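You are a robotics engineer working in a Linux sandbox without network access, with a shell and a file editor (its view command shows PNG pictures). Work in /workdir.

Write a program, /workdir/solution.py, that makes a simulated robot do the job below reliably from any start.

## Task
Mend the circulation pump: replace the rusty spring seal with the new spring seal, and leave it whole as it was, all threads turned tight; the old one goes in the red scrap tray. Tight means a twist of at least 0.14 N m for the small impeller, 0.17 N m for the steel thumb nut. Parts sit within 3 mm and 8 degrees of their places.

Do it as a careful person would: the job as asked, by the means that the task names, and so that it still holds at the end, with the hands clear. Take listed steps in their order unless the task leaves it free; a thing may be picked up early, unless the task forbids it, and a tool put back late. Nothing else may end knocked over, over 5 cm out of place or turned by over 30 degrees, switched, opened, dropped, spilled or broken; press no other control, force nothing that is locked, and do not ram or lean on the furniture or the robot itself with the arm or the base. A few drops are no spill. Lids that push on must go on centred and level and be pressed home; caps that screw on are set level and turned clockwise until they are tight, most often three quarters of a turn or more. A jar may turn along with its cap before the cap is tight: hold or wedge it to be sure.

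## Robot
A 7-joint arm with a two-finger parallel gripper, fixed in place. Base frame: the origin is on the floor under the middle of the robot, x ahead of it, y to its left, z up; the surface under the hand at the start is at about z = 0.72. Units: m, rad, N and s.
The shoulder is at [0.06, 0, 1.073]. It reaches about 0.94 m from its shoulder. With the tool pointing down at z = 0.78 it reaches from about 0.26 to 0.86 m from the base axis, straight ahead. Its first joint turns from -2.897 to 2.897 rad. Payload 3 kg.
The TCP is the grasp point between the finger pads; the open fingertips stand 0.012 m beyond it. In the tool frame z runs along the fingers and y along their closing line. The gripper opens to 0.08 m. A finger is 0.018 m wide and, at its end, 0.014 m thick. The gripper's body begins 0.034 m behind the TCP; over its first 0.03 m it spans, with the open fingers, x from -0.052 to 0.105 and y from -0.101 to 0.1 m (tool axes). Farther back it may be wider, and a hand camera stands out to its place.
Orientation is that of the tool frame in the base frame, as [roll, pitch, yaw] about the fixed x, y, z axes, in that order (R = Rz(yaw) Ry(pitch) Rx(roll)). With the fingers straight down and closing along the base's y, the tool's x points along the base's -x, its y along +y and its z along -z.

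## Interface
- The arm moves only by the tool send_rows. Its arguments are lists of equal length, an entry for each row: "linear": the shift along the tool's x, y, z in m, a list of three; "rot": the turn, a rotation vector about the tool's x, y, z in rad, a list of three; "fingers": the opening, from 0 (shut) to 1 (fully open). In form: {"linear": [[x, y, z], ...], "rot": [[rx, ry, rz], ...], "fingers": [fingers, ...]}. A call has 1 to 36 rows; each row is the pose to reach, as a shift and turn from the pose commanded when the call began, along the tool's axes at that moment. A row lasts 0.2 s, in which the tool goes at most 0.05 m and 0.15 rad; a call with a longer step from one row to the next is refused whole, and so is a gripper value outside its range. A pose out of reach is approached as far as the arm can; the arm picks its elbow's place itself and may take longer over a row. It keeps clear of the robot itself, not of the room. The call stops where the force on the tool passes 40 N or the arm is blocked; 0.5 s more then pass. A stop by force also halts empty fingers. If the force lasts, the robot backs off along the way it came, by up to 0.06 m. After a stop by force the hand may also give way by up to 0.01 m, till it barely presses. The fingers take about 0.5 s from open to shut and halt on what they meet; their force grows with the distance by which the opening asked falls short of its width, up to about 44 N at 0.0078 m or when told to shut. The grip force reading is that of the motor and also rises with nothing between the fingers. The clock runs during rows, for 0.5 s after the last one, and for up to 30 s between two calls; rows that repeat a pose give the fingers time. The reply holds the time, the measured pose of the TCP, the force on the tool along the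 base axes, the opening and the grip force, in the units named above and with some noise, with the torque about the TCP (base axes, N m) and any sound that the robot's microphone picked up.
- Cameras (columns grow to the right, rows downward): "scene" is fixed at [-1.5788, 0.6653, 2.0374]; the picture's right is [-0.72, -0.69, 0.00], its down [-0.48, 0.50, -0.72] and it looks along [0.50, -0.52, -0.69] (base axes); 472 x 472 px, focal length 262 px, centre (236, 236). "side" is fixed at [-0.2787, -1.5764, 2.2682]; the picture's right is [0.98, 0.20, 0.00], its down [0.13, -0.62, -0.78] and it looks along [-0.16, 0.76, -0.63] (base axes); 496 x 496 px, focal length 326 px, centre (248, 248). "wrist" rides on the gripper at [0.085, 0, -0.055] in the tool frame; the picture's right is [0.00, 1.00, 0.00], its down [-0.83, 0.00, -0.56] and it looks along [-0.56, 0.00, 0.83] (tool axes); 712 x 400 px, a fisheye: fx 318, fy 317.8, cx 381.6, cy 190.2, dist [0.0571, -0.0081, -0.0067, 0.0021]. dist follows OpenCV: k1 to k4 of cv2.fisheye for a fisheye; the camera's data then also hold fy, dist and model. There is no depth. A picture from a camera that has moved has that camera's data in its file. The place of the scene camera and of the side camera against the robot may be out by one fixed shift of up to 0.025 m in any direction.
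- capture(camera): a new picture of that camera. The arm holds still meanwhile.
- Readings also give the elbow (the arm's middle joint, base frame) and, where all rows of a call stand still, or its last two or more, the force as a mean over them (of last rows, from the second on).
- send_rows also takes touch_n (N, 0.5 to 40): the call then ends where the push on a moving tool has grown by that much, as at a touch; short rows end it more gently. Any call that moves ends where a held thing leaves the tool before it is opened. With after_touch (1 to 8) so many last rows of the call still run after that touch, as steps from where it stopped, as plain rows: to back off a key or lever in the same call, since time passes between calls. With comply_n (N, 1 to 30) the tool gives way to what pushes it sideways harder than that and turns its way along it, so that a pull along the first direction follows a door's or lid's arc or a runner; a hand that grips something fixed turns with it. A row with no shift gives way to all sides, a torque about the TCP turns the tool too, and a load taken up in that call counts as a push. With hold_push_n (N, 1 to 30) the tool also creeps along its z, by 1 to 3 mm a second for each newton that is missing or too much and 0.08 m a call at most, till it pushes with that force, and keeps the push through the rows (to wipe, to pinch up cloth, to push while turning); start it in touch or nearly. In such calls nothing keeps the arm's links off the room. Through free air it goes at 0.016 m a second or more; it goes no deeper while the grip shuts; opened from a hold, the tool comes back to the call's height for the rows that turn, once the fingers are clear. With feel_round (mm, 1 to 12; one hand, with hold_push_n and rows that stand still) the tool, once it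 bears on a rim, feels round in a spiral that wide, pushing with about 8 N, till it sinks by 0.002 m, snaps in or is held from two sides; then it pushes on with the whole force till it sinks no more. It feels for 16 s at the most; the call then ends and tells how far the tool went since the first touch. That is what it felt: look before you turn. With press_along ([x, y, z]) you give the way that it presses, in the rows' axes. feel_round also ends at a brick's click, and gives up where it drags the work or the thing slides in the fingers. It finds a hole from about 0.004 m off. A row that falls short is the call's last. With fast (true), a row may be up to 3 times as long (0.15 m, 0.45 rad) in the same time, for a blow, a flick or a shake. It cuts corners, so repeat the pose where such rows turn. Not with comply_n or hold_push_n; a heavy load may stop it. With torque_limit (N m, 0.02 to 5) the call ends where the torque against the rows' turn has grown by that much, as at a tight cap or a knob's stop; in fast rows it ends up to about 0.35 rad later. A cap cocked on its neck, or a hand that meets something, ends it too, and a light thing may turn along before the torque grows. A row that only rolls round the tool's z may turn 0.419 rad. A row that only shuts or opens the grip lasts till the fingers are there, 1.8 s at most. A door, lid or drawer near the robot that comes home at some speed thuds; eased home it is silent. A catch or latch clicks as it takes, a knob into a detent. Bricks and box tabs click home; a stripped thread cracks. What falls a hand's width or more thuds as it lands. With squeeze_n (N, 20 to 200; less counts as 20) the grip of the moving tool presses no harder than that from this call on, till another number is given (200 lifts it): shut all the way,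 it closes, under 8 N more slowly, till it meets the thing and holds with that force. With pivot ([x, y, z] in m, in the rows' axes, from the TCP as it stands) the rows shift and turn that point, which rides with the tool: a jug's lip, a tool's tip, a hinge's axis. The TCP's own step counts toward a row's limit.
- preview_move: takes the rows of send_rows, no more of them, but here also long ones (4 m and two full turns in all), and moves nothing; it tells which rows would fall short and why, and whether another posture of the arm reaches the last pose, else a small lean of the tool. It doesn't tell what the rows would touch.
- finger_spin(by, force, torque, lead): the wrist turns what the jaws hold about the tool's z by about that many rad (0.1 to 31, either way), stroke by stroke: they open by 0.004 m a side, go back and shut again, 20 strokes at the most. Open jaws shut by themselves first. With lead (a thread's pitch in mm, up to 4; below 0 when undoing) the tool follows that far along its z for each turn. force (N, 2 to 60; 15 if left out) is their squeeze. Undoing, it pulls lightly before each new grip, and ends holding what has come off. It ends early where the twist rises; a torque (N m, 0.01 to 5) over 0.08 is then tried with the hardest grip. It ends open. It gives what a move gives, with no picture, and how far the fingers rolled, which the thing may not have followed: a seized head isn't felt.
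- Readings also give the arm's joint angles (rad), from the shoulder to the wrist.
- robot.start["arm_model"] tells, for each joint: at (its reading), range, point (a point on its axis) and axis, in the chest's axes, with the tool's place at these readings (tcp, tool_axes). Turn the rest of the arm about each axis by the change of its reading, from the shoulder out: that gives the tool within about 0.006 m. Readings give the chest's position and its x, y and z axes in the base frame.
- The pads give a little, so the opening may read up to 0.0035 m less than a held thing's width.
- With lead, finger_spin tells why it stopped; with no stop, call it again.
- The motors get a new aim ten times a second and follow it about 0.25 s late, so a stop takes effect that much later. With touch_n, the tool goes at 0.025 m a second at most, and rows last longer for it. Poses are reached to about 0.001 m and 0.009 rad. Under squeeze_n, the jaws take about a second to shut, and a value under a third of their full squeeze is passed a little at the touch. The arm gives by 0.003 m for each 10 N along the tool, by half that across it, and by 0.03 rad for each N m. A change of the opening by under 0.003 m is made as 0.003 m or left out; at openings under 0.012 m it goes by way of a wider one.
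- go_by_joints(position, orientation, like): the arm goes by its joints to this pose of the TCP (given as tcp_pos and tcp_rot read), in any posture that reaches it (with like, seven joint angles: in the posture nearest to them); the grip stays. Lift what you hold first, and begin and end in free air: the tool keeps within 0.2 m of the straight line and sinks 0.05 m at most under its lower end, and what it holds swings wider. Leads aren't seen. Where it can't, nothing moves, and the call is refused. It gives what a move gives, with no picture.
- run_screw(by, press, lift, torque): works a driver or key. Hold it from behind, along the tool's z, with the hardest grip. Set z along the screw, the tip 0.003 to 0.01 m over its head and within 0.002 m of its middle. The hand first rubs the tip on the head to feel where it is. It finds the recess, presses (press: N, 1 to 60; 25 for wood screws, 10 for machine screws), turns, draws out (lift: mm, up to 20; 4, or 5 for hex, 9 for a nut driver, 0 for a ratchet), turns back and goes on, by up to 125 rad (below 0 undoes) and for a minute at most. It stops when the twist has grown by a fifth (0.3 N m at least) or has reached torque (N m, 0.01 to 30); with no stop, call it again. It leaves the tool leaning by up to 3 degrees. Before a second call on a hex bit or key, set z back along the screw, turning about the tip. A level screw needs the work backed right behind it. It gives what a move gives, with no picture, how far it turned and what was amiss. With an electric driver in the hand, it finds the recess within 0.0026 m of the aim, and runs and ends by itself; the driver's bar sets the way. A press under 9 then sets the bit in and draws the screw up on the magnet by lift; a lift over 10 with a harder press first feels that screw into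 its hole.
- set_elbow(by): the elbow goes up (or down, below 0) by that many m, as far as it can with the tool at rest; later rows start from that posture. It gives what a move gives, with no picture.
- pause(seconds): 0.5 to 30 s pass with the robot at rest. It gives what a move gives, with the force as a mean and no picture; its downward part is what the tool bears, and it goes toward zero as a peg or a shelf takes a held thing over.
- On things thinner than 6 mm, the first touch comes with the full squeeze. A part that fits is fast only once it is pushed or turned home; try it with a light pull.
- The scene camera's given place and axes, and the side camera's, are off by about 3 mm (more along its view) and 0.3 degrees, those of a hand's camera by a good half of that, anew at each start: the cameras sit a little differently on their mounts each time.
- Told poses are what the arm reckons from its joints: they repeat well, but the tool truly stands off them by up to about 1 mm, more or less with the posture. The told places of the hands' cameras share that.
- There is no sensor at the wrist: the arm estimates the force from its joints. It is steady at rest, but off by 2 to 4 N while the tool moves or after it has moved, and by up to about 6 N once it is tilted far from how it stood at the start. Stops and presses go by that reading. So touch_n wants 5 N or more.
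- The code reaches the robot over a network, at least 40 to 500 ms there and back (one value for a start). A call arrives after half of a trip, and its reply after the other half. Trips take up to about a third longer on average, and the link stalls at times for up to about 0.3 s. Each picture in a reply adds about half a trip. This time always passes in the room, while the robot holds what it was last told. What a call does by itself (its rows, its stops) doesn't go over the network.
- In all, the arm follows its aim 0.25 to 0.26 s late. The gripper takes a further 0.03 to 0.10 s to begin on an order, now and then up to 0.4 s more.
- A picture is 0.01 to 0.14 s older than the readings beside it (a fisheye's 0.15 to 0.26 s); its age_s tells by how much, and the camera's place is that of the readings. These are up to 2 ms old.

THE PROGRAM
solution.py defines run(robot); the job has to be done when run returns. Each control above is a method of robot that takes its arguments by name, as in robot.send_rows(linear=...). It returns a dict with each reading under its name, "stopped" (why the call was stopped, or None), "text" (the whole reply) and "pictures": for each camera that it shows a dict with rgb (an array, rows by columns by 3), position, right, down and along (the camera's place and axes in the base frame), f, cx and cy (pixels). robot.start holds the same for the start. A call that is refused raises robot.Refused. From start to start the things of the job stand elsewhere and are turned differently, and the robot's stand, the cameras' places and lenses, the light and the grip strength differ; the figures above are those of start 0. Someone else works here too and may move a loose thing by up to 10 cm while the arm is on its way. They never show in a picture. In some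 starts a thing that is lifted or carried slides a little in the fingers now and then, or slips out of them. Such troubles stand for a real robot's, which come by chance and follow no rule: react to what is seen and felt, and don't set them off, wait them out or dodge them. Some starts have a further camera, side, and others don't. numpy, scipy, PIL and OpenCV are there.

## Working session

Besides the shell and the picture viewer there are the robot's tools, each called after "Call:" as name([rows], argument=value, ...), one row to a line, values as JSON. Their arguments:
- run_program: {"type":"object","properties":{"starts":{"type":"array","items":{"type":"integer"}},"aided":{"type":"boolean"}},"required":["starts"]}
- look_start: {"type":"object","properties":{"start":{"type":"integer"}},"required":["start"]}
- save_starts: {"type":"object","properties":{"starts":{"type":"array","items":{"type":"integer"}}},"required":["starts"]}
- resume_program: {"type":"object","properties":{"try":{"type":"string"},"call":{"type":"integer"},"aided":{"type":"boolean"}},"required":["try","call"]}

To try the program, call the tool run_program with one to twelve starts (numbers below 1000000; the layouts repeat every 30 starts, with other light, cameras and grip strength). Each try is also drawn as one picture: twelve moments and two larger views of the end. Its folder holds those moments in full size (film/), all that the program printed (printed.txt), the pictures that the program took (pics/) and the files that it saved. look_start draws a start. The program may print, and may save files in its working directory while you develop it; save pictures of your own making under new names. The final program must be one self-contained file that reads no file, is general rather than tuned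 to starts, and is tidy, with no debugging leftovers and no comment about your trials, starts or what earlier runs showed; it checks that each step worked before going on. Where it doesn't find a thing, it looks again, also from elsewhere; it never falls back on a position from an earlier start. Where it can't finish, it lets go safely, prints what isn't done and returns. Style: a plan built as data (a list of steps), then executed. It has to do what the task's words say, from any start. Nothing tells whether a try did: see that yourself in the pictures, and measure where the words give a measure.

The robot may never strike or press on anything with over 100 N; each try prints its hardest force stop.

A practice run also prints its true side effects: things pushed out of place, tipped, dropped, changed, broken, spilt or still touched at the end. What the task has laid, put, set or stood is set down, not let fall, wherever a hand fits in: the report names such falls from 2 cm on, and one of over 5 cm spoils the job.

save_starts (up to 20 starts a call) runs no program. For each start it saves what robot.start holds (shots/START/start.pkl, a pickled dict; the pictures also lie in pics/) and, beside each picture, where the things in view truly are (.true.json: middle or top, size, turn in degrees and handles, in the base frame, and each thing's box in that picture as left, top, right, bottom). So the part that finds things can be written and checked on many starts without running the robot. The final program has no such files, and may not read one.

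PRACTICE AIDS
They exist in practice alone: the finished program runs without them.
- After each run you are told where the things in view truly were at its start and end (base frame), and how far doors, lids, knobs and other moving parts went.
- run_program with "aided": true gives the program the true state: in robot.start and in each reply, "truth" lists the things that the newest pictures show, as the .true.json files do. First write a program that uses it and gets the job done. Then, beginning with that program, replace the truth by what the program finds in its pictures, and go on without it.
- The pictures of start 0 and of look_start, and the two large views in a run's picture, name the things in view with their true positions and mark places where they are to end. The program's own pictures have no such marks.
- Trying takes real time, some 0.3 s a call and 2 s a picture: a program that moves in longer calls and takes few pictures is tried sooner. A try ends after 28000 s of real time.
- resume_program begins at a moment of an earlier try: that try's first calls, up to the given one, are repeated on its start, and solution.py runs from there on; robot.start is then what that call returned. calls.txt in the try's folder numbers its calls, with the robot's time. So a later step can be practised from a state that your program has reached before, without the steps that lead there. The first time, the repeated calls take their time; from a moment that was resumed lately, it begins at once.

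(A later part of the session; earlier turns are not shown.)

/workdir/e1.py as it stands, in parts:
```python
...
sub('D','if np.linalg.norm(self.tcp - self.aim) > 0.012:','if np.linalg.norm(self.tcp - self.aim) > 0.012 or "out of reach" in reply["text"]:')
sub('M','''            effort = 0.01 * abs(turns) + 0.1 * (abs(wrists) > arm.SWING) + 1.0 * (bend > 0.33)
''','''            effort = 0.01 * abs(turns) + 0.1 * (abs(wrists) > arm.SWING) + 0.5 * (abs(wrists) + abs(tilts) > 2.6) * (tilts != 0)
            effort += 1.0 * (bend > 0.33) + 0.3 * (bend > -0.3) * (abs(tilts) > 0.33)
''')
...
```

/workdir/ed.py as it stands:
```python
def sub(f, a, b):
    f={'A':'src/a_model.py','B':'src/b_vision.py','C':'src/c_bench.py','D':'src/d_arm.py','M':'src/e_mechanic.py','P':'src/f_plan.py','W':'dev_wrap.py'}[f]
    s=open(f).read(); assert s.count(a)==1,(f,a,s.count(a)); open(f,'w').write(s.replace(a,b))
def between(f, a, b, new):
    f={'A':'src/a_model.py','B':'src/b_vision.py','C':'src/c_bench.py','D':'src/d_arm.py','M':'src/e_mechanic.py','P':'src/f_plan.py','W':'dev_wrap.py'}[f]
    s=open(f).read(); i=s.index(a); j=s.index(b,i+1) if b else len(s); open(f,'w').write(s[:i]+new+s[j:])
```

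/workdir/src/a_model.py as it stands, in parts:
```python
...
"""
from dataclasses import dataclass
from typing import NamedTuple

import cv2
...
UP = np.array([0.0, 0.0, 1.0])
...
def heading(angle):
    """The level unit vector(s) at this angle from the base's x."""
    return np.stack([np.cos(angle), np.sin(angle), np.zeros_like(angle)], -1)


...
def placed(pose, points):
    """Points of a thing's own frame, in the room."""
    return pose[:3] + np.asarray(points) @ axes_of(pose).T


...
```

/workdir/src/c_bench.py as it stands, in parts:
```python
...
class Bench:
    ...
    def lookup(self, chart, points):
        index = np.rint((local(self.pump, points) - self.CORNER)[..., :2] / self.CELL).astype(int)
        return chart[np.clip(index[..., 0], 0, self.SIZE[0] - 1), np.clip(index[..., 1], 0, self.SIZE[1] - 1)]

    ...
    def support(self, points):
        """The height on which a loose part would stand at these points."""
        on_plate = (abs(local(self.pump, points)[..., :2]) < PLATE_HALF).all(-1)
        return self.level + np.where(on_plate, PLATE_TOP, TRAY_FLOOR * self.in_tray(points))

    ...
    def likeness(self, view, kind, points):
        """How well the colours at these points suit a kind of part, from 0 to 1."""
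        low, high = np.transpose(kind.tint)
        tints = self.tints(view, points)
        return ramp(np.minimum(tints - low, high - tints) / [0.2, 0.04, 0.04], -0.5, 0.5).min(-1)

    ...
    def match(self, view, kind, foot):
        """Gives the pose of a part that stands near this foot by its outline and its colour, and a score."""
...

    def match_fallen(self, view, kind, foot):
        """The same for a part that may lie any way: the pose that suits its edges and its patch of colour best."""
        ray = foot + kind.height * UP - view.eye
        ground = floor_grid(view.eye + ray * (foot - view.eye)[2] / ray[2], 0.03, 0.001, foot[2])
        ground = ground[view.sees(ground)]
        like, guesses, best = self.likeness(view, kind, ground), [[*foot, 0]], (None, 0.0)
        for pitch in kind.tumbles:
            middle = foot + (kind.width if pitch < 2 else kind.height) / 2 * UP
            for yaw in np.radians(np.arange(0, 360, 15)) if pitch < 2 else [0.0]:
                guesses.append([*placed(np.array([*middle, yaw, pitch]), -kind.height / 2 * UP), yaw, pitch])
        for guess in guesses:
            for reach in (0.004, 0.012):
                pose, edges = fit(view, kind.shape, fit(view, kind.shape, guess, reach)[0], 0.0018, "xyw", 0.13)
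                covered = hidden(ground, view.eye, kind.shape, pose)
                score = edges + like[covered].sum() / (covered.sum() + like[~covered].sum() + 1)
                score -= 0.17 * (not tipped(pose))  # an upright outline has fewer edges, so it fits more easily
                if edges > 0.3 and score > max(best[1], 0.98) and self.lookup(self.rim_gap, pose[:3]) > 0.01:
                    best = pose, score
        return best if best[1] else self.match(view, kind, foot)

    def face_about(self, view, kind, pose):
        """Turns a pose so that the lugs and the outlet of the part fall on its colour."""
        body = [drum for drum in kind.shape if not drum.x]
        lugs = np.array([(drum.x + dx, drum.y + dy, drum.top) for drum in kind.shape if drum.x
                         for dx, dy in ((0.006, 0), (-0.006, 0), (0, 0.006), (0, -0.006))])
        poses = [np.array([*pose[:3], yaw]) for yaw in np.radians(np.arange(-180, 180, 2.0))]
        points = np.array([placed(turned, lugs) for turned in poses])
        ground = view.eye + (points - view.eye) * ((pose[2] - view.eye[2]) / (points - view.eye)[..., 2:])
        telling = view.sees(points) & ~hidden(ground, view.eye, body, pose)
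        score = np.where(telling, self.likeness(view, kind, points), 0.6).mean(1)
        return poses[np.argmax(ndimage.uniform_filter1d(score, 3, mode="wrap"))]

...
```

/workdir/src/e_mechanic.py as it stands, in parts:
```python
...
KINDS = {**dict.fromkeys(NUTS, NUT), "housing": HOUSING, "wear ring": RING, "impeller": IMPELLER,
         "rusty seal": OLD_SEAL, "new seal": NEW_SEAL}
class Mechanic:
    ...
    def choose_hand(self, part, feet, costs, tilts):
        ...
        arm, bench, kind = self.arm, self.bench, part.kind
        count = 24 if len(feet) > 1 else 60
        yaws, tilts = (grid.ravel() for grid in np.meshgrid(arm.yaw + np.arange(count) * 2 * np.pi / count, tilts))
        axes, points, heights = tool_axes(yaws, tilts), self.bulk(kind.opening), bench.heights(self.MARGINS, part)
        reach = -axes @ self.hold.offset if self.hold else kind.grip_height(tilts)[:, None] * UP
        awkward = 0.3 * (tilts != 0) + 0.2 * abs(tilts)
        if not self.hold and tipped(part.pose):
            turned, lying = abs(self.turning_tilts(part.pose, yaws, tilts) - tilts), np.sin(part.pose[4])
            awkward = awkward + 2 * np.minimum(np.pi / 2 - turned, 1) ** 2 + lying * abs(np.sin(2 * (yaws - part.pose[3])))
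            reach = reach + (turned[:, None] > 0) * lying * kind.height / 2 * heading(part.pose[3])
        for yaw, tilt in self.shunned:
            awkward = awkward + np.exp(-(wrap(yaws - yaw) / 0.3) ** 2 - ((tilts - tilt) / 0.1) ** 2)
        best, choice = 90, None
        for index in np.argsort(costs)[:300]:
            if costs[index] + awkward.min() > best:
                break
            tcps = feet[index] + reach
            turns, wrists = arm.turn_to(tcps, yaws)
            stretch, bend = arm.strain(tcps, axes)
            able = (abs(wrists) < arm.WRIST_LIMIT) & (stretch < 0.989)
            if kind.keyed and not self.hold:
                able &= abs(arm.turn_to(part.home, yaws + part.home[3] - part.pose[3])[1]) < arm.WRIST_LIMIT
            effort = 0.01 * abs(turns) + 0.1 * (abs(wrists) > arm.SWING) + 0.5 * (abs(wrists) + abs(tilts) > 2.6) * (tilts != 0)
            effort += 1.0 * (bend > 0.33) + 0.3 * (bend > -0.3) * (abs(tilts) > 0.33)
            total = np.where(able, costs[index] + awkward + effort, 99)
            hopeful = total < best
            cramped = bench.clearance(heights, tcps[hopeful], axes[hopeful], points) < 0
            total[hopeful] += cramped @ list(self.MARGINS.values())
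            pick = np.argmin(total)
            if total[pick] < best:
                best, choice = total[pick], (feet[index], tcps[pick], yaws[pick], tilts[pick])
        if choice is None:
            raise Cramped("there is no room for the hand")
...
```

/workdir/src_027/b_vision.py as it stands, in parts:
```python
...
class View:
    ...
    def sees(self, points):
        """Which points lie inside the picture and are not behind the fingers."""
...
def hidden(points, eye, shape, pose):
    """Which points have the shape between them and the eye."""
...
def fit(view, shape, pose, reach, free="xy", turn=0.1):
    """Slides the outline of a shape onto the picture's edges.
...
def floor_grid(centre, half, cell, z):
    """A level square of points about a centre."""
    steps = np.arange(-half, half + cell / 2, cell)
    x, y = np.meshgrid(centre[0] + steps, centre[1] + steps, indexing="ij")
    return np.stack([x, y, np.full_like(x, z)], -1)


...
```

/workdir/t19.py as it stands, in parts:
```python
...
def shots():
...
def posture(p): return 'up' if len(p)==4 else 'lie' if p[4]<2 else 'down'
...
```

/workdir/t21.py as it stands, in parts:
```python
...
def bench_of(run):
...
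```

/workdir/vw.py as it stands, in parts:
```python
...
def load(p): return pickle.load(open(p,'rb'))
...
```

```bash
cd /workdir; sed -n 301,600p src/e_mechanic.py; cat src/f_plan.py
```

```text
                    raise
                self.pick_up(housing)
                self.put_aside()
                self.pick_up(part)

    def take_straight(self, part):
        """Gets a part upright into an upright hand, by way of the table if it lies badly."""
        for _ in range(8):
            self.take(part)
            if self.hold.tilt == 0 and not part.fallen:
                return
            self.put_aside()
        raise Setback("a part cannot be stood upright")

    # ------------------------------------------------------------ at the pump

    def reach_round(self, part, way=0):
        """Puts the open fingers round a fitted part, with the wrist wound up for a turn that way."""
        arm, kind = self.arm, part.kind
        tcp = part.pose[:3] + kind.grip * UP
        yaw = arm.yaw_for(tcp, -way * arm.SWING) if way else part.home[3]
        self.travel(tcp + 0.022 * UP, yaw, 0.0, kind.opening)
        arm.settle(tcp + 0.022 * UP)
        if arm.lower(tcp[2], slow=0.0) and arm.tcp[2] > tcp[2] + 0.002:
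            raise Setback("something is in the way of the fingers")

    def feel_top(self, part):
        """Presses the fingertips on a part's place. Gives how far its top stands over where it belongs."""
        arm, kind = self.arm, part.kind
        tcp = part.home[:3] + (kind.height + FINGERTIP) * UP
        above = tcp + (kind.rest + 0.016) * UP
        self.travel(above, arm.yaw if kind.turns else part.home[3], 0.0, kind.feeler)
        arm.settle(above)
        arm.lower(tcp[2] - 0.004 - 0.0004 * kind.push, kind.push, slow=kind.rest + 0.014)
        height = arm.tcp[2] - tcp[2]
        part.pose = part.home + [0, 0, max(height, 0), 0]
        arm.rise(above[2])
        return height

    def unscrew(self, part):
        """Turns a part until a light pull lifts it off its thread."""
        arm, kind = self.arm, part.kind
        rise = kind.rest * arm.SWING / (np.pi * kind.turns)
        top = part.home[2] + kind.rest
        self.reach_round(part, -1)
        for _ in range(int(2 * kind.rest / rise) + 3):
            left = top - part.pose[2]
            arm.stroke(-1, np.clip(left, 0, rise), kind.width - 0.008)
            part.pose, z = part.pose + [0, 0, np.clip(left, 0, rise), 0], arm.aim[2]
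            if left < 1.3 * rise:
                if not self.grip(part):
                    raise Setback("the fingers have lost a threaded part")
                if not arm.rise(z + 0.007, step=0.0012, touch_n=7):
                    return
                arm.rise(z)
                self.let_go()
                part.pose[:2] = part.home[:2]
            arm.wind_up(-1, kind.opening)
        raise Setback("a thread does not come undone")

    def offer(self, part):
        """Lowers the held part onto its stud, shaft or seat until it rests there."""
        arm, kind, hold = self.arm, part.kind, self.hold
        above = part.home[:3] + (kind.entry + 0.012) * UP

        def hand():
            yaw = arm.yaw_for(above, -arm.SWING) if kind.turns else part.home[3] - kind.keyed * hold.turn
            return above - tool_axes(yaw) @ hold.offset, yaw

        def height():
            return self.held_pose()[2] - part.home[2] - kind.rest

        self.travel(*hand())
        if not self.recheck_hold():
            return False
        arm.settle(*hand())
        arm.lower(arm.aim[2] - height() - 0.005, 7.0, slow=0.022)
        if height() > 0.002:
            self.recheck_hold()
        if height() > 0.002:
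            arm.send([(0, 0, 0, 0, 0, 0, arm.opening)] * 3, hold_push_n=8, feel_round=4)
            arm.lower(arm.aim[2] - height() - 0.005, 7.0)
        return height() < 0.002

    def mount_part(self, part):
        """Fetches a loose part and brings it onto its place, still held."""
        for _ in range(4):
            self.take_straight(part)
            if self.hold.seen is not None and self.offer(part):
                return
            self.put_aside()
        raise Setback("a part does not go onto its place")

    # ------------------------------------------------------------ steps of the plan

    def survey(self):
        """Measures the pump, the camera's mounting and the table, and finds the tray and the new seal."""
        arm, self.bench = self.arm, None
        pump, first = self.find_pump()
        views = [self.look_from(placed(pump, [-0.08, 0.16, 0.38]), pump[3]), first]
        views += [self.look_from(placed(pump, [0, 0, 0.21]), pump[3] + turn, 0.0) for turn in (1.57, 0, -1.57)]
        pump, self.mount, misses = calibrate(views, pump)
        if (misses < 2.5).sum() < 8:
            raise Setback("the pump's nuts are not seen clearly")
        top = NUT.seat + NUT.height + FINGERTIP
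        arm.move(placed(pump, [*STUDS[0], top + 0.03]), opening=0.0)
        if not arm.lower(pump[2] + top - 0.012):
            raise Setback("no nut is felt where it is seen")
        pump[2] = arm.tcp[2] - top
        arm.move(arm.aim + 0.04 * UP, opening=NUT.opening)
        pump, self.mount, _ = calibrate(views, pump)

        bench = self.bench = Bench(pump, views)
        places = dict(zip(NUTS, STUDS))
        for name, kind in KINDS.items():
            home = np.array([*placed(pump, [*places.get(name, (0, 0)), kind.seat]), pump[3]])
            self.parts[name] = Part(kind, home) if kind is NEW_SEAL else Part(kind, home, home.copy())
        bench.parts, seal, housing = list(self.parts.values()), self.parts["new seal"], self.parts["housing"]
        seal.fitted = False
        if not any(bench.find_tray(view) for view in views[:2]):
            self.search_tray()
        if not any(bench.find(view, seal, view.tcp, 0.3) for view in views):
            self.search(seal)
        feet, costs = bench.free_spots(housing, arm.shoulder)
        housing.spot = feet[np.argmin(costs)] if len(feet) else None

    def take_off(self, part):
        """Unscrews or lifts a part off the pump."""
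        arm, kind = self.arm, part.kind
        if not part.fitted:
            return
        if kind.turns:
            self.unscrew(part)
        else:
            self.reach_round(part)
            if not self.grip(part):
                raise Setback("a part is not where it belongs")
        z = arm.aim[2]
        if arm.rise(part.home[2] + kind.grip + kind.entry + 0.008, step=0.004, touch_n=30):
            arm.rise(z, step=0.004)
            self.let_go()
            raise Setback("a part does not come off")
        part.fitted = False

    def park(self, part):
        """Stands a part on the table, out of the way."""
        if self.hold or part.fitted or part.pose is None or part.pose[2] > self.bench.level + 0.02:
            self.take(part)
            self.put_aside()

    def scrap(self, part):
        """Stands a part in the red tray, unless it is seen there. If it fell in, it is lifted and set down."""
        bench = self.bench
        for _ in range(4):
            inside = False
            if not self.hold and not part.fitted:
                self.search_tray()
                if not bench.find(self.view, part, bench.tray, 0.2):
                    self.search(part, part.pose)
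                inside = bench.in_tray(part.pose[:3], -0.005)
            if inside and not part.fallen:
                return
            try:
                self.take_straight(part)
            except Cramped:
                if inside and not self.hold:
                    return
                raise
            self.set_down(self.tray_spots)
        raise Setback("the part is not in the tray")

    def put_on(self, part):
        """Puts a part in its place, and presses or screws it home."""
        arm, kind = self.arm, part.kind
        if not part.fitted:
            self.mount_part(part)
            if kind.turns:
                arm.rise(arm.aim[2] - 0.0007)
                arm.stroke(1, -0.0007, arm.opening)
            else:
                arm.lower(part.home[2] + self.hold.offset[2] - 0.003 - 0.0004 * kind.push, kind.push, slow=0.03)
            self.let_go()
            part.fitted, part.pose = True, np.array([*part.home[:2], part.pose[2], part.home[3]])
        elif kind.turns:
            self.reach_round(part, 1)
        if kind.turns:
            self.run_down(part)
        if abs(self.feel_top(part)) > 0.0018:
            self.take_off(part)
            raise Setback("a part does not go home")

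    def run_down(self, part):
        """Spins a part down its thread with a light grip, which slips once it is home."""
        arm, kind = self.arm, part.kind
        drop = kind.rest * arm.SWING / (np.pi * kind.turns)
        arm.wind_up(1, kind.opening)
        arm.move(part.pose[:3] + kind.grip * UP)
        for left in range(int(np.ceil(kind.rest / drop)), 0, -1):
            step = np.clip(part.pose[2] - part.home[2], 0, drop)
            arm.stroke(1, -step, kind.width - 0.005, arm.ROLL_PER_ROW if left > 2 else arm.SLIDING_ROLL)
            part.pose = part.pose - [0, 0, step, 0]
            arm.wind_up(1, kind.opening)

    def resists(self, part):
        """Tells whether a threaded part holds against more than the twist that counts as tight."""
        arm = self.arm
        arm.set_fingers(part.kind.opening)
        arm.roll(0.1)
        arm.set_fingers(0.0)
        return arm.roll(0.3, 0.03, torque_limit=part.kind.twist + 0.03)

    def tighten(self, part):
        """Turns a part with the hardest grip, which slips on it once it is tight, and tries it twice."""
        arm = self.arm
        self.reach_round(part, 1)
        for _ in range(5):
            arm.set_fingers(0.0)
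            arm.roll(3.0, 0.12)
            tight = self.resists(part) and self.resists(part)
            arm.wind_up(1, part.kind.opening)
            if tight:
                return
        raise Setback("a thread does not come tight")

    def withdraw(self):
        """Lifts the hand clear, and checks that the pump is whole."""
        pump = self.bench.pump
        view = self.look_from(placed(pump, [0, 0, 0.25]), pump[3])
        if any(fit(view, NUT.shape, self.parts[nut].home, 0.002)[1] < 0.25 for nut in NUTS):
            raise Setback("the pump does not look whole")

    # ------------------------------------------------------------ carrying out

    def perform(self, step):
        """Does a step, again after a setback. Gives the last setback if it never works out."""
        slipped, self.shunned = False, []
        for _ in range(5):
            try:
                if slipped and self.hold:
                    self.note_slip()
                step.skill(self, *([self.parts[step.part]] if step.part else []))
                return None
            except (Setback, self.robot.Refused) as error:
                setback, slipped = error, isinstance(error, Slipped)
                self.shunned.append((self.arm.yaw, self.arm.tilt))
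                print(f"{step}: {setback}")
        return setback

    def give_up(self):
        """Sets down what is in the hand and lifts the hand clear."""
        try:
            if self.hold:
                self.put_aside()
            self.arm.rise(max(self.arm.aim[2], TABLE_GUESS + 0.25))
        except (Setback, self.robot.Refused) as setback:
            print(f"The hand cannot be cleared: {setback}")


# ---------------------------------------------------------------- the plan

class Step(NamedTuple):
    skill: object
    part: str = ""

    def __str__(self):
        return f"{self.skill.__name__.replace('_', ' ')} {self.part}".strip()


PLAN = [
    Step(Mechanic.survey),
    *(Step(skill, part) for part in (*NUTS, "housing", "wear ring", "impeller")
      for skill in (Mechanic.take_off, Mechanic.park)),
    Step(Mechanic.take_off, "rusty seal"),
    Step(Mechanic.scrap, "rusty seal"),
    Step(Mechanic.put_on, "new seal"),
    Step(Mechanic.put_on, "impeller"),
    Step(Mechanic.tighten, "impeller"),
    Step(Mechanic.put_on, "wear ring"),
    Step(Mechanic.put_on, "housing"),
    *(Step(Mechanic.put_on, nut) for nut in NUTS),
    *(Step(Mechanic.tighten, nut) for nut in NUTS),
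    Step(Mechanic.scrap, "rusty seal"),
    Step(Mechanic.withdraw),
]


def run(robot):
    mechanic = Mechanic(robot)
    for index, step in enumerate(PLAN):
        setback = mechanic.perform(step)
        if setback:
            mechanic.give_up()
            print("Not done:", "; ".join(map(str, PLAN[index:])))
            return
    print("The pump is mended, and the rusty seal is in the scrap tray.")
```

```bash
cd /workdir; cat dev_wrap.py; echo ------; cat ex16.py; echo -----; cat ex15.py; echo ----; cat t22.py; cat sl.sh; cat t_common.py
```

```text
# ================================================================ development only
import pickle as _pickle, functools as _ft, time as _time, traceback as _tb, os as _os
_LOG = open("log.txt", "w")
_S = dict(n=0, t=0.0, depth=0, truth=None, m=None, views={})
def _log(s):
    _LOG.write(f"{_S['n']:4d} {_S['t']:6.1f} " + "  " * _S["depth"] + s + "\n"); _LOG.flush()
def _mm(a): return str(np.round(np.asarray(a, float) * 1000, 1).tolist()).replace(" ", "")
def _name(part):
    return next((k for k, v in _S["m"].parts.items() if v is part), "?")
_TN = {"nut": "nut", "housing": "housing", "wear ring": "wear", "impeller": "impeller", "rusty seal": "rusty", "new seal": "new"}
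def _true(part, near):
    if not _S["truth"] or near is None: return ""
    key = next(v for k, v in _TN.items() if k in _name(part))
    c = [t for t in _S["truth"] if key in t["name"] and "centre" in t]
    if not c: return " (no truth)"
    t = min(c, key=lambda t: np.linalg.norm(np.array(t["centre"][:2]) - near[:2]))
    p = np.array([*t["centre"][:2], t["foot_top_z"][0]]); y = ""
    if key == "housing":
        p += 0.0035 * heading(np.radians(t["yaw"] + 90)); y = f" dyaw {np.degrees(wrap(near[3] - np.radians(t['yaw'] + 90))):.1f}"
    return f" est-true {_mm(near[:3] - p)} tilt {t['tilt']} yaw {t['yaw']}{y}"
DROP = dict(per_m=0.0, most=0, rng=None, only=None)
def _maybe_drop(name, kw):
    m = _S["m"]
    if name != "send_rows" or not DROP["most"] or m is None or not m.hold or not m.arm.load or m.hold.part.fitted: return False
    if DROP["only"] and not any(k in _name(m.hold.part) for k in DROP["only"]): return False
    if DROP["rng"] is None: DROP["rng"] = np.random.default_rng(int(m.bench.pump[0] * 1e7) % 100000 + DROP.get("seed", 0))
    steps = np.linalg.norm(np.diff(np.vstack([[0, 0, 0], kw["linear"]]), axis=0), axis=1)
    hit = np.flatnonzero(DROP["rng"].random(len(steps)) < DROP["per_m"] * steps)
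    if not len(hit): return False
    k = hit[0]; DROP["most"] -= 1
    for key in ("linear", "rot", "fingers"): kw[key] = list(kw[key][:k + 3])
    kw["fingers"][min(k + 1, len(kw["fingers"]) - 1):] = [(m.arm.load + 0.008) / 0.08] * (len(kw["fingers"]) - min(k + 1, len(kw["fingers"]) - 1))
    at = m.arm.aim + m.arm.aim_axes @ np.array(kw["linear"][k]); _S["drop"] = local(m.bench.pump, at + m.arm.aim_axes @ m.hold.offset)
    _log(f"DROP {_name(m.hold.part)} at {_mm(_S['drop'])}"); return True
class _Proxy:
    def __init__(s, r): s._r = r; s.start = r.start; s.Refused = r.Refused
    def __getattr__(s, name):
        def call(**kw):
            cut = _maybe_drop(name, kw)
            try: rep = getattr(s._r, name)(**kw)
            except s.Refused as e:
                _S["n"] += 1; _log(f"!! REFUSED {name} {e}"); raise
            _S["n"] += 1
            if cut and not rep["stopped"]: rep = dict(rep, stopped="DROP: the held thing left the tool")
            if name == "capture":
                _S["truth"] = rep.get("truth"); a = _S["m"].arm
                _S["views"][_S["n"]] = dict(tcp=a.tcp, axes=a.axes, width=a.width, mount=_S["m"].mount, truth=rep.get("truth"), cam={k: v for k, v in rep["pictures"]["wrist"].items() if k != "rgb"})
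                _pickle.dump(_S["views"], open("views.pkl", "wb")); _log("picture")
            else:
                _S["t"] = rep["time_s"]; o = {k: v for k, v in kw.items() if k not in ("linear", "rot", "fingers")}
                extra = [l for l in rep["text"].split("\n") if "reach" in l or "felt" in l or "feel" in l]
                _log(f". {len(kw.get('linear', []))}r d{_mm(kw['linear'][-1]) if 'linear' in kw else ''} rz{kw['rot'][-1][2] if 'rot' in kw else 0:.2f} f{kw['fingers'][-1] * 80 if 'fingers' in kw else 0:.0f} {o or ''} -> {_mm(rep['tcp_pos'])} w{rep['width'] * 1000:.1f} g{rep['grip_force']:.0f} F{np.round(rep['wrist_force']).astype(int).tolist()} Tz{rep['ft_torque'][2]:.2f} J7 {rep['joint angles'][6] + .785:.2f}"
                     + (f" STOP {rep['stopped'][:70]}" if rep["stopped"] else "") + (f" HEARD {rep['heard']}" if rep.get("heard") else "") + (f" {extra}" if extra and not rep["stopped"] or "feel_round" in kw else ""))
            return rep
        return call
def _wrap(cls, name):
    f = getattr(cls, name)
    @_ft.wraps(f)
    def g(self, *a, **k):
        part = next((x for x in a if isinstance(x, Part)), None) or (getattr(self, "hold", None) and self.hold.part)
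        _log(f"> {name} {_name(part) if part else ''}"); _S["depth"] += 1
        try: r = f(self, *a, **k)
        except Exception as e:
            _S["depth"] -= 1; _log(f"!! {name}: {type(e).__name__} {e}"); raise
        _S["depth"] -= 1; m = _S["m"]; s = ""
        if name == "choose_hand": s = f"uv {_mm(local(m.bench.pump, r[0]))} yaw {np.degrees(wrap(r[2] - m.bench.pump[3])):.0f} tilt {np.degrees(r[3]):.0f}"
        elif name in ("note_hold", "recheck_hold"): s = f"{r} offset {_mm(m.hold.offset)} seen {_mm(m.hold.seen) if m.hold.seen is not None else None} turn {np.degrees(wrap(m.hold.turn)):.1f}" + _true(part, m.held_pose())
        elif name == "feel_top": s = f"{r * 1000:.1f} mm"
        elif name == "review": s = "; ".join(f"{_name(p)} {_mm(local(m.bench.pump, p.pose[:3]))}{np.degrees(p.pose[3:]).round() if tipped(p.pose) else ''}" + _true(p, p.pose) for p in r)
        elif name == "search": s = _mm(local(m.bench.pump, part.pose[:3])) + str(np.degrees(part.pose[3:]).round()) + _true(part, part.pose)
        elif name == "offer": s = f"{r} h {_mm(m.held_pose()[:3] - part.home[:3])}"
        elif name == "survey":
            s = f"pump {_mm(m.bench.pump[:3])} {np.degrees(m.bench.pump[3]):.1f} mount {_mm(m.mount)} span {_mm(m.bench.span)} tray {_mm(local(m.bench.pump, m.bench.tray[:3]))} seal {_mm(local(m.bench.pump, m.parts['new seal'].pose[:3]))} housing spot {_mm(local(m.bench.pump, m.parts['housing'].spot))}"
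        elif r is not None and not isinstance(r, tuple): s = str(r)
        if s: _log(f"< {name} {s}")
        return r
    setattr(cls, name, g)
_steps = [(s.skill.__name__, s.part) for s in PLAN]
for _n in ("survey find_pump search search_tray choose_hand note_hold recheck_hold note_slip pick_up set_down feel_top unscrew offer "
           "take_off park scrap put_on run_down resists tighten withdraw give_up").split(): _wrap(Mechanic, _n)
_wrap(Bench, "review")
PLAN = [Step(getattr(Mechanic, n), p) for n, p in _steps]
_KN = {k: v for k, v in globals().items() if isinstance(v, Kind)}
def _save(m, index):
    if m.bench is None or m.hold: return
    b = {k: v for k, v in vars(m.bench).items() if k not in ("parts", "flat", "cells", "backdrop", "rim_gap")}
    b["backdrop"], b["rim_gap"] = np.float32(m.bench.backdrop), np.float32(m.bench.rim_gap)
    st = dict(index=index, call=_S["n"], mount=m.mount, arm={k: v for k, v in vars(m.arm).items() if k != "robot"}, bench=b if index <= 1 else {"tray": m.bench.tray},
              parts={n: dict(home=p.home, pose=p.pose, fitted=p.fitted, fallen=p.fallen, spot=p.spot) for n, p in m.parts.items()})
    _S.setdefault("states", {})[index] = _pickle.loads(_pickle.dumps(st)); _pickle.dump(_S["states"], open("states.pkl", "wb"))
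def _load(robot, folder, index):
    states = _pickle.load(open(f"/workdir/runs/{folder}/states.pkl", "rb")); st = states[index]
    m = Mechanic.__new__(Mechanic); m.robot, m.mount, m.hold, m.shunned = robot, st["mount"], None, []
    m.arm = Arm.__new__(Arm); vars(m.arm).update(st["arm"], robot=robot)
    b = m.bench = Bench.__new__(Bench); vars(b).update(states[1]["bench"]); b.tray = st["bench"]["tray"]
    b.flat = b.CORNER + b.CELL * np.stack([*np.indices(b.SIZE), np.zeros(b.SIZE)], -1); b.cells = placed(b.pump, b.flat)
    m.parts = {n: Part(KINDS[n], **p) for n, p in st["parts"].items()}; b.parts = list(m.parts.values())
    m.view = type("V", (), dict(tcp=np.zeros(3)))
    _S["n"] = st["call"]; _S["states"] = {k: v for k, v in states.items() if k <= index}
    return m
def run(robot):
    robot = _Proxy(robot); first = RESUME[1] if RESUME else 0
    m = _S["m"] = _load(robot, *RESUME) if RESUME else Mechanic(robot)
    try:
        if EXPERIMENT: return EXPERIMENT(m)
        for index, step in list(enumerate(PLAN))[first:LAST]:
            _log(f"==== {index} {step}"); _save(m, index)
            setback = m.perform(step)
            if setback:
                m.give_up(); print("Not done from", index, step); return
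        _save(m, index + 1); print(f"done, {_S['t']:.0f} s, cpu {_time.process_time():.0f}")
    except Exception:
        print(_tb.format_exc()[-1500:])
------
def _tip(m, part, rng, twice):
    arm, bench, kind = m.arm, m.bench, part.kind
    def spots():
        cells, gap = bench.cells[::4, ::4], bench.rim_gap[::4, ::4]
        free = (gap > 0.035) & ~bench.in_tray(cells, 0.025) & (abs(bench.flat[::4, ::4, :2]) > PLATE_HALF + 0.015).any(-1) & (apart(cells, bench.pump) < 0.25)
        for o in bench.parts:
            if o is not part and o.pose is not None and not o.fitted: free &= apart(cells, o.pose) > o.kind.footprint + 0.025
        return cells[free], rng.random(free.sum()) * 3
    for count in range(1 + twice):
        m.shunned = [(rng.uniform(-3.2, 3.2), t) for t in (m.TILTS.min(), m.TILTS.max()) for _ in range(12)] if not count else []
        t1, t2 = m.TILTS.min(), m.TILTS.max()
        if count:
            if not tipped(part.pose): return
            part.pose = np.array([*placed(part.pose, kind.height * UP), part.pose[3] + np.pi, np.pi / 2]) if part.pose[4] < 2 else part.pose
        try: foot, tcp, yaw, tilt = m.choose_hand(part, [bench.foot(part)], [0.0], m.TILTS if count else [t1])
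        except Cramped:
            t1, t2 = t2, t1; foot, tcp, yaw, tilt = m.choose_hand(part, [bench.foot(part)], [0.0], [t1])
        m.travel(tcp + m.HOVER * UP, yaw, tilt, kind.opening); arm.lower(tcp[2], slow=0.008)
        if not m.grip(part): return
        if not count: m.hold.tilt = t2; m.hold.offset = -kind.grip_height(t2) * UP @ tool_axes(0, t2)
        m.shunned = [(rng.uniform(-3.2, 3.2), m.hold.tilt) for _ in range(25)]
        foot, tcp, yaw, tilt = m.choose_hand(part, *(spots() if count == twice else bench.free_spots(part, arm.shoulder)), [m.hold.tilt])
        m.travel(tcp + m.HOVER * UP, yaw, tilt); arm.lower(tcp[2] - 0.005); m.let_go(); part.fallen = True; arm.rise(tcp[2] + m.HOVER)
        bench.review(m.look())
def _ex(m):
    m.survey(); rng = np.random.default_rng(int(m.bench.pump[0] * 1e7) % 100000)
    def truth(part):
        key = next(v for k, v in _TN.items() if k in _name(part))
        t = min((t for t in _S["truth"] if key in t["name"] and "centre" in t), key=lambda t: apart(t["centre"], part.home if part.pose is None else part.pose), default=None)
        if part.pose is None: return None
        return t and (np.round(local(m.bench.pump, t["centre"])[:2] * 1000).astype(int).tolist(), t["tilt"])
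    for name, twice in (("new seal", 0), ("left nut", 0), ("new seal", 0), ("left nut", 1), ("left nut", 0), ("new seal", 0), ("left nut", 1)):
        part = m.parts[name]; _log(f"==== tip {name} {twice}")
        try:
            m.shunned = []; m.take_straight(part); m.put_aside(); _tip(m, part, rng, twice)
        except Setback as e:
            print(name, "could not tip:", e)
            if m.hold and isinstance(e, Slipped): m.perform(Step(lambda m, p: m.hold and m.note_slip(), name))
            if m.hold: m.perform(Step(Mechanic.park, name))
            if part.pose is None: return
        was = truth(part); where = part.pose; n0 = _S["n"]; _log(f"==== right {name} {was}")
        def again(m, part):
            if not m.hold and not part.fitted and not tries and not tries.append(1): m.search(part, where + np.r_[rng.normal(0, 0.04, 2), np.zeros(len(where) - 2)])
            tries.append(1); m.take_straight(part); m.put_aside()
        tries = []; setback = m.perform(Step(again, name))
        print(name, was, "->", setback or truth(part), _S["n"] - n0, "calls")
        if setback: return
EXPERIMENT = _ex
-----
DROP.update(per_m=1.3, most=3, only=["nut", "seal", "ring"], seed=15)
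----
from t21 import *
import sys, multiprocessing as mp
cv2.setNumThreads(1)
S=shots(); B={r:bench_of(r) for r in {s[0] for s in S}}
def one(s):
    run,n,name,p=s; b=B[run]; v=lv(run,n); k=KINDS[name]; part=Part(k,p.copy(),None,False,True); b.parts=[part]
    mid=placed(p,k.height/2*UP); t=time.time()
    foot=np.array([*mid[:2],b.level]); sc=0
    ok=b.find(v,part,mid+[0.003,0.004,0],0.03); t=time.time()-t
    tp=posture(p); tp='up' if 'seal' in name and tp=='down' else tp
    txt=f'{run} {n:4d} {name:10s} {tp:4s} d{np.linalg.norm(v.eye-mid)*1000:4.0f} {np.round(sc,2)} '
    if not ok: return False,txt+'NOT FOUND'
    q=part.pose; e=apart(placed(q,k.height/2*UP),mid)*1000; dy=np.degrees(wrap(q[3]-p[3])) if tp=='lie' else 0
    if 'seal' in name: dy=(dy+90)%180-90
    return posture(q)==tp and e<4 and abs(dy)<12, txt+f'{posture(q)} err {e:.1f} dyaw {dy:.0f} {t:.1f}s'
with mp.Pool(2) as P: R=P.map(one,S)
print(sum(r[0] for r in R),len(R))
for ok,t in R:
    if not ok or len(sys.argv)>1: print('' if ok else 'BAD',t)
#!/bin/bash
# summary of a run's log
grep -E "====|< (survey|note_hold|recheck_hold|feel_top|offer|search)|!!|HEARD|feel_round|torque_limit|tilt -|tilt [1-9][0-9]" runs/$1/log.txt | grep -v "==== [0-9]* park" | sed -E 's/ +/ /g; s/stopped in //; s/the force on the tool changed.*/touch/; s/the torque grew.*/torque/' | cut -c1-${2:-200}
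import glob, pickle, numpy as np, cv2, time
import vw
src=''.join(open(f).read() for f in sorted(glob.glob('src/[a-y]_*.py')))
exec(compile(src,'main','exec'),globals())
def mk(p, mount=np.zeros(6)):
    if isinstance(p,str): p=vw.load(p)
    v=View(p,np.array(p['tcp_pos']),Rotation.from_euler('xyz',p['tcp_rot']).as_matrix(),p.get('width',0.08),np.array(mount)); v.truth=p.get('truth'); return v
def draw(v,shape,pose,half=60,scale=4,g=0.6,txt=''):
    pts,_,_=outline(v,shape,np.array(pose,float)); c=v.pixels(np.array(pose[:3])+UP*max(d.top for d in shape)/2); x0,y0=int(c[0])-half,int(c[1])-half
    x0=int(np.clip(x0,-390,700)); y0=int(np.clip(y0,-390,390))
    im=cv2.copyMakeBorder(np.ascontiguousarray(v.picture['rgb'][:,:,::-1]),400,400,400,400,0)[y0+400:y0+400+2*half,x0+400:x0+400+2*half]
    im=vw.gamma(cv2.resize(im,(int(2*half*scale),)*2,interpolation=cv2.INTER_CUBIC),g)
    for a,b in (v.pixels(pts)-[x0,y0]+.5)*scale-.5: cv2.circle(im,(int(round(a*8)),int(round(b*8))),7,(0,0,255),-1,cv2.LINE_AA,3)
    im=im[::-1,::-1].copy(); cv2.putText(im,txt,(4,16),0,.5,(255,0,255),2); return im

def lv(run, n, mount=None):
    "the view taken at call n of a run"
    d=pickle.load(open(f'runs/{run}/views.pkl','rb'))[n]
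    pic=dict(d['cam']); pic['rgb']=cv2.imread(f'runs/{run}/pics/{n+1:03d}_wrist.png' if False else sorted(glob.glob(f'runs/{run}/pics/*_wrist.png'))[1+sorted(pickle.load(open(f'runs/{run}/views.pkl','rb'))).index(n)])[:,:,::-1]
    v=View(pic,d['tcp'],d['axes'],d['width'],d['mount'] if mount is None else mount); v.truth=d['truth']; return v
def calls(run): return sorted(pickle.load(open(f'runs/{run}/views.pkl','rb')))
def show(v,s=1,g=.8): return vw.gamma(cv2.resize(np.ascontiguousarray(v.picture['rgb'][::-1,::-1,::-1]),None,fx=s,fy=s),g)
def state(r,index=None):
    st=pickle.load(open(f'runs/{r}/states.pkl','rb')); s=st[max(st) if index is None else index]
    m=Mechanic.__new__(Mechanic); m.mount,m.hold,m.shunned=s["mount"],None,[]; m.arm=Arm.__new__(Arm); vars(m.arm).update(s['arm'])
    b=m.bench=Bench.__new__(Bench); vars(b).update(st[1]['bench']); b.tray=s['bench']['tray']
    b.flat=b.CORNER+b.CELL*np.stack([*np.indices(b.SIZE),np.zeros(b.SIZE)],-1); b.cells=placed(b.pump,b.flat)
    m.parts={n:Part(KINDS[n],**p) for n,p in s['parts'].items()}; b.parts=list(m.parts.values())
    return m
```

```bash
cd /workdir; cat t21.py t19.py | head -60; cat t30.py; cat t31.py; nproc
```

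```text
from t19 import *
def bench_of(run):
    L=open(f'runs/{run}/log.txt').read().split('\n'); l=next(x for x in L if '< survey' in x); n=int(l.split()[0])
    m=re.search(r'pump (\[.*?\]) (\S+) mount (\[.*?\])',l); pump=np.r_[np.array(ast.literal_eval(m[1]))/1000,np.radians(float(m[2]))]; mount=np.array(ast.literal_eval(m[3]))/1000
    k=int(next(x for x in L if '< find_pump' in x or 'find_pump' in x).split()[0])
    cs=calls(run); first=[c for c in cs if c<=n]
    # five survey views: the last five before the touch
    t=int(next(x for x in L if 'touch_n' in x).split()[0]); cs=[c for c in cs if c<t][-5:]
    vs=[lv(run,c,mount) for c in cs]; vs[0],vs[1]=vs[1],vs[0]
    b=Bench(pump,vs); any(b.find_tray(v) for v in vs); return b
if __name__=='__main__':
    S=shots(); B={}; import collections; R=collections.defaultdict(list)
    for run,n,name,p in S:
        if run not in B: B[run]=bench_of(run)
        b=B[run]; v=lv(run,n); k=KINDS[name]; mid=placed(p,k.height/2*UP)
        pts=floor_grid(mid,0.007,0.001,mid[2]).reshape(-1,3); pts=pts[apart(pts,mid)<0.0071]
        t=b.tints(v,pts); 
        R[name,posture(p)].append([b.likeness(v,k,pts).mean(),*np.median(t,0),*t.mean(0), fit(v,k.shape,p,0.002)[1]])
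    np.set_printoptions(precision=2,suppress=True,linewidth=200)
    for k,a in R.items(): print(k,len(a)); print(np.percentile(a,[0,10,50,90,100],axis=0))
from t_common import *
import re,ast
def shots():
    out=[]
    for run in ('025_start72','025_start74','025_start75','026_start76','026_start78','026_start79'):
        cs=calls(run)
        for l in open(f'runs/{run}/log.txt'):
            m=re.match(r'\s*(\d+)\s+\S+\s+SHOT (.*) (\[.*\])',l)
            if m:
                n=max(c for c in cs if c<=int(m[1])); out.append((run,n,m[2],np.array(ast.literal_eval(m[3]))))
    return out
def posture(p): return 'up' if len(p)==4 else 'lie' if p[4]<2 else 'down'
if __name__=='__main__':
    S=shots(); import collections
    print(collections.Counter((n,posture(p)) for _,_,n,p in S))
    ims=[]
    for run,n,name,p in S:
        if posture(p)!='up' and run in('025_start72','026_start79','025_start75'):
            v=lv(run,n); ims.append(draw(v,KINDS[name].shape,p,half=30,scale=3,txt=f'{run[-2:]} {n} {posture(p)}'))
    print(len(ims)); cv2.imwrite('v/a.png',vw.grid(ims[:63],9))
from t21 import *
ims=[]
for run in ('028_start80','028_start83','028_start84'):
    b=bench_of(run); V=pickle.load(open(f'runs/{run}/views.pkl','rb'))
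    for n,d in V.items():
        for t in d['truth'] or []:
            if 'nut' in t['name'] and t.get('tilt',0)>170 and t['centre'][2]<0.735 and np.linalg.norm(np.array(d['cam']['position'])-t['centre'])<0.22 and d['width']>0.03:
                v=lv(run,n); foot=np.array([*t['centre'][:2],b.level]); p=Part(NUT,np.zeros(4),None,False,True); b.parts=[p]
                s=b.find(v,p,foot,0.012)
                up=fit(v,NUT.shape,[*foot,0],0.004); dn=fit(v,NUT.shape,[*(foot+0.013*UP),0,np.pi],0.004)
                if up[1] or dn[1]: ims.append(draw(v,NUT.shape,p.pose if s else dn[0],half=45,scale=2.5,txt=f'{run[-2:]} {n} {posture(p.pose) if s else None} {up[1]:.2f} {dn[1]:.2f}'))
print(len(ims)); cv2.imwrite('v/a.png',vw.grid(ims[:35],7))
from t21 import *
R=[]
for run in ('028_start80','028_start83','028_start84','028_start81','028_start85','025_start72','025_start74','025_start75','026_start79','023_start30','023_start38','023_start41','023_start46'):
    b=bench_of(run); V=pickle.load(open(f'runs/{run}/views.pkl','rb')); k=0
    for n,d in V.items():
        for t in d['truth'] or []:
            if 'nut' in t['name'] and 'centre' in t and (t['tilt']>170 or t['tilt']<5) and t['centre'][2]<0.735 and d['width']>0.03:
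                dist=np.linalg.norm(np.array(d['cam']['position'])-t['centre'])
                if t['tilt']<5 and (k:=k+1)%3 and dist>0.2: continue
                if dist>0.34: continue
                v=lv(run,n); foot=np.array([*t['centre'][:2],b.level])
                up=fit(v,NUT.shape,[*foot,0],0.006); dn=fit(v,NUT.shape,[*(foot+0.013*UP),0,np.pi],0.004)
                if max(up[1],dn[1])<0.5: continue
                c=fit(v,(Drum(0.0075,0,0.005),),dn[0],1e-4)[1]
                c2=fit(v,(Drum(0.0075,0,0.005),),dn[0],1e-3)[1]
                R.append((t['tilt']>170,dist<0.2,up[1],dn[1],up[1]-dn[1],c,c2))
R=np.array(R); np.set_printoptions(precision=2,suppress=True)
for a in (0,1):
    for near in (1,0):
        x=R[(R[:,0]==a)&(R[:,1]==near)][:,2:]; print('down' if a else 'up','near' if near else 'far',len(x)); print(np.percentile(x,[0,5,50,95,100],axis=0).T)
2
```

```bash
cd /workdir; cat > t32.py <<'EOF'
from t21 import *
import sys, multiprocessing as mp
cv2.setNumThreads(1)
def scores(self, view, kind, foot):
    ray = foot + kind.height * UP - view.eye
    ground = floor_grid(view.eye + ray * (foot - view.eye)[2] / ray[2], 0.03, 0.001, foot[2])
    ground = ground[view.sees(ground)]
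    like, guesses = self.likeness(view, kind, ground), [[*foot, 0]]
    for pitch in kind.tumbles:
        middle = foot + (kind.width if pitch < 2 else kind.height) / 2 * UP
        for yaw in np.radians(np.arange(0, 360, 15)) if pitch < 2 else [0.0]:
            guesses.append([*placed(np.array([*middle, yaw, pitch]), -kind.height / 2 * UP), yaw, pitch])
    out={'up':0,'lie':0,'down':0}
    for guess in guesses:
        for reach in (0.004, 0.012):
            pose, edges = fit(view, kind.shape, fit(view, kind.shape, guess, reach)[0], 0.0018, "xyw", 0.13)
            covered = hidden(ground, view.eye, kind.shape, pose)
            score = edges + like[covered].sum() / (covered.sum() + like[~covered].sum() + 1)
            if edges>0.3: out[posture(pose)]=max(out[posture(pose)],score)
    return out
jobs=[]
for run,n,name,p in shots():
    k=KINDS[name]; tp=posture(p); tp='up' if 'seal' in name and tp=='down' else tp
    jobs.append((run,n,name,tp,placed(p,k.height/2*UP)))
for run in ('028_start80','028_start83','028_start84','028_start81'):
    V=pickle.load(open(f'runs/{run}/views.pkl','rb')); c=0
    for n,d in V.items():
        for t in d['truth'] or []:
            if 'nut' in t['name'] and 'centre' in t and t['centre'][2]<0.736 and d['width']>0.03 and np.linalg.norm(np.array(d['cam']['position'])-t['centre'])<0.3:
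                tp='down' if t['tilt']>170 else 'up' if t['tilt']<5 else 'lie'
                c+=1
                if tp=='down' or c%3==0: jobs.append((run,n,'left nut',tp,np.array(t['centre'])))
B={r:bench_of(r) for r in {j[0] for j in jobs}}
def one(j):
    run,n,name,tp,mid=j; b=B[run]; v=lv(run,n); k=KINDS[name]
    foot=np.array([*mid[:2],float(b.support(mid))])
    if not v.sees(mid[None])[0]: return None
    s=scores(b,v,k,foot+[0.001,0.001,0])
    return (run,n,name,tp,np.linalg.norm(v.eye-mid),s['up'],s['lie'],s['down'])
with mp.Pool(2) as P: R=[r for r in P.map(one,jobs) if r]
pickle.dump(R,open('scores.pkl','wb')); print(len(R))
EOF
OMP_NUM_THREADS=1 timeout 560 python3 t32.py
cat > t33.py <<'EOF'
import pickle,numpy as np,collections
R=pickle.load(open('scores.pkl','rb'))
np.set_printoptions(precision=2,suppress=True,linewidth=160)
for nm in ('nut','seal'):
  for tp in ('up','lie','down'):
    for near in (1,0):
        x=np.array([r[5:] for r in R if nm in r[2] and r[3]==tp and (r[4]<0.2)==near and max(r[5:])>0.98])
        if len(x): print(nm,tp,'near' if near else 'far',len(x),'up-lie',np.percentile(x[:,0]-x[:,1],[0,10,50,90,100]),'up-down',np.percentile(x[:,0]-x[:,2],[0,10,50,90,100]) if nm=='nut' else '', 'down-lie',np.percentile(x[:,2]-x[:,1],[0,10,50,90,100]) if nm=='nut' else '')
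EOF
python3 t33.py
```

```text
261
nut up near 47 up-lie [0.15 0.19 0.31 1.15 1.83] up-down [0.25 0.28 0.35 0.44 0.5 ] down-lie [-0.21 -0.14 -0.03  0.72  1.43]
nut up far 13 up-lie [0.15 0.25 1.7  1.77 1.8 ] up-down [0.24 0.3  0.35 0.36 1.29] down-lie [-1.06 -0.07  1.34  1.43  1.45]
nut lie near 48 up-lie [-1.4  -0.63 -0.39 -0.23 -0.08] up-down [-1.02 -0.14  0.05  0.9   1.11] down-lie [-1.62 -1.34 -0.5  -0.16  0.08]
nut lie far 19 up-lie [-1.36 -1.31 -0.43 -0.12 -0.09] up-down [-1.1  -0.96  0.    0.26  0.8 ] down-lie [-1.36 -1.31 -0.25 -0.16 -0.15]
nut down near 25 up-lie [0.04 0.23 0.3  1.67 1.84] up-down [-0.22 -0.15  0.    0.13  0.16] down-lie [0.21 0.24 0.33 1.57 1.68]
seal up near 40 up-lie [0.18 0.28 0.41 0.77 0.82] up-down  down-lie 
seal up far 10 up-lie [0.44 0.45 0.48 0.56 0.59] up-down  down-lie 
seal lie near 42 up-lie [-1.33 -1.08 -0.29 -0.16 -0.06] up-down  down-lie 
seal lie far 11 up-lie [-0.28 -0.2  -0.11 -0.01  0.15] up-down  down-lie 
```

```bash
cd /workdir; python3 - <<'EOF'
from ed import *
between('C','    def match_fallen(','    def face_about(','''    def match_fallen(self, view, kind, foot):
        """The same for a part that may lie any way, judged by its edges and its patch of colour."""
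        ray = foot + kind.height * UP - view.eye
        ground = floor_grid(view.eye + ray * (foot - view.eye)[2] / ray[2], 0.03, 0.001, foot[2])
        ground = ground[view.sees(ground)]
        like = self.likeness(view, kind, ground)

        def best_of(guesses):
            best = None, 0.0
            for guess, reach in product(guesses, (0.004, 0.012)):
                pose, edges = fit(view, kind.shape, fit(view, kind.shape, guess, reach)[0], 0.0018, "xyw", 0.13)
                covered = hidden(ground, view.eye, kind.shape, pose)
                score = edges + like[covered].sum() / (covered.sum() + like[~covered].sum() + 1)
                if edges > 0.3 and score > best[1] and self.lookup(self.rim_gap, pose[:3]) > 0.01:
                    best = pose, score
            return best

        upright = best_of([[*foot, 0]])
        inverted = best_of([[*(foot + kind.height * UP), 0, np.pi]] if np.pi in kind.tumbles else [])
        lying = best_of([[*(foot + kind.width / 2 * UP - kind.height / 2 * heading(yaw)), yaw, np.pi / 2]
                         for yaw in np.radians(np.arange(0, 360, 15))])
        # A simpler outline fits more easily, so it has to win by a margin.
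        standing = upright if upright[1] > inverted[1] + 0.2 else inverted
        best = standing if standing[1] > lying[1] + 0.11 else lying
        return best if best[1] > 0.98 else self.match(view, kind, foot)

''')
sub('A','from dataclasses import dataclass\n','from dataclasses import dataclass\nfrom itertools import product\n')
sub('M','''            awkward = awkward + 2 * np.minimum(np.pi / 2 - turned, 1) ** 2 + lying * abs(np.sin(2 * (yaws - part.pose[3])))
''','''            awkward = awkward + 2 * np.minimum(np.pi / 2 - turned, 1) ** 2
            awkward = awkward + lying * abs(np.sin(2 * (yaws - part.pose[3])))
''')
sub('M','''            effort = 0.01 * abs(turns) + 0.1 * (abs(wrists) > arm.SWING) + 0.5 * (abs(wrists) + abs(tilts) > 2.6) * (tilts != 0)
            effort += 1.0 * (bend > 0.33) + 0.3 * (bend > -0.3) * (abs(tilts) > 0.33)
''','''            effort = 0.01 * abs(turns) + 0.1 * (abs(wrists) > arm.SWING) + 1.0 * (bend > 0.33)
            effort += 0.5 * (abs(wrists) + abs(tilts) > 2.6) * (tilts != 0) + 0.3 * (bend > -0.3) * (abs(tilts) > 0.33)
''')
EOF
awk 'length>120{print FILENAME":"FNR": "length}' src/*.py; OMP_NUM_THREADS=1 timeout 500 python3 t22.py; cat t13.py | head -70
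```

```text
184 188
BAD 025_start74   58 new seal   lie  d 293 0 lie err 0.1 dyaw 13 0.9s
BAD 025_start75   58 new seal   lie  d 144 0 NOT FOUND
BAD 026_start79  439 rusty seal lie  d 297 0 up err 1.5 dyaw 0 0.9s
BAD 026_start79  482 rusty seal lie  d 298 0 up err 2.8 dyaw -61 0.9s
"offline dry run of all the picks and set-downs on surveyed layouts"
from t_common import *
import sys
def fresh(r):
    m=state(r,1); b=m.bench
    b.span=np.percentile(b.flat[b.top][:,1],[0.5,99.5]); beyond=b.flat[...,1]-b.span[1]
    b.backdrop=np.maximum(b.backdrop,np.select([beyond>0.02,beyond>-0.025],[0.27,0.17])); return m
def go(m,tcp,yaw):
    a=m.arm; turn,w=a.turn_to(tcp,yaw); a.tcp=a.aim=tcp; a.yaw=a.yaw+turn; a.wrist=w
def info(m,part,c):
    foot,tcp,yaw,tilt=c; b=m.bench; ms=(0,.003,.006,.012)
    ok=b.clearance(b.heights(ms,part),tcp[None],tool_axes(yaw,tilt)[None],m.bulk(part.kind.opening))[0]>=0
    u,v=np.round(local(b.pump,foot)[:2]*1000).astype(int)
    return f"({u},{v})"+(f"t{np.degrees(tilt):.0f}" if tilt else "")+("" if ok.all() else f"m{ms[ok.sum()-1]*1000:.0f}")
def put(m,part,tilt=0,spots=None):
    k=part.kind; part.pose=None; part.fitted=False
    m.hold=Hold(part,(-k.grip_height(tilt)*UP)@tool_axes(0,tilt),0.0,tilt)
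    c=m.choose_hand(part,*(spots or m.bench.free_spots(part,m.arm.shoulder)),[tilt]); s=info(m,part,c); go(m,c[1],c[2]); m.hold=None
    part.pose=np.array([*c[0],c[2]]); return s
def pick(m,part):
    c=m.choose_hand(part,[part.pose[:3]],[0.0],m.TILTS); s=info(m,part,c); go(m,c[1],c[2])
    if c[3]: s+='>'+put(m,part,c[3])+'>'+pick(m,part)
    return s
def dry(m,out):
    P=m.parts; h=P['housing']; f,c=m.bench.free_spots(h,m.arm.shoulder); h.spot=f[np.argmin(c)]
    for n in (*NUTS,'housing','wear ring','impeller'):
        go(m,P[n].home[:3],m.bench.pump[3]); out.append(n[0:2]+put(m,P[n]))
    out.append('scrap'+put(m,P['rusty seal'],0,m.bench.tray_spots())+' |')
    for n in ('new seal','impeller','wear ring','housing',*NUTS):
        s=pick(m,P[n]); out.append(n[:2]+(s if n=='new seal' or 'm' in s or 't' in s else '')); P[n].pose=P[n].home.copy(); P[n].fitted=True; go(m,P[n].home[:3],m.bench.pump[3])
if __name__=='__main__':
  for r in sys.argv[1:] or sorted(f.split('/')[1] for f in glob.glob('runs/01[89]_*/states.pkl')):
    m=fresh(r); out=[]; t=time.time()
    try: dry(m,out)
    except Setback as e: out.append('FAIL')
    print(r[4:],' '.join(out),f'{time.time()-t:.0f}s',flush=True)
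```

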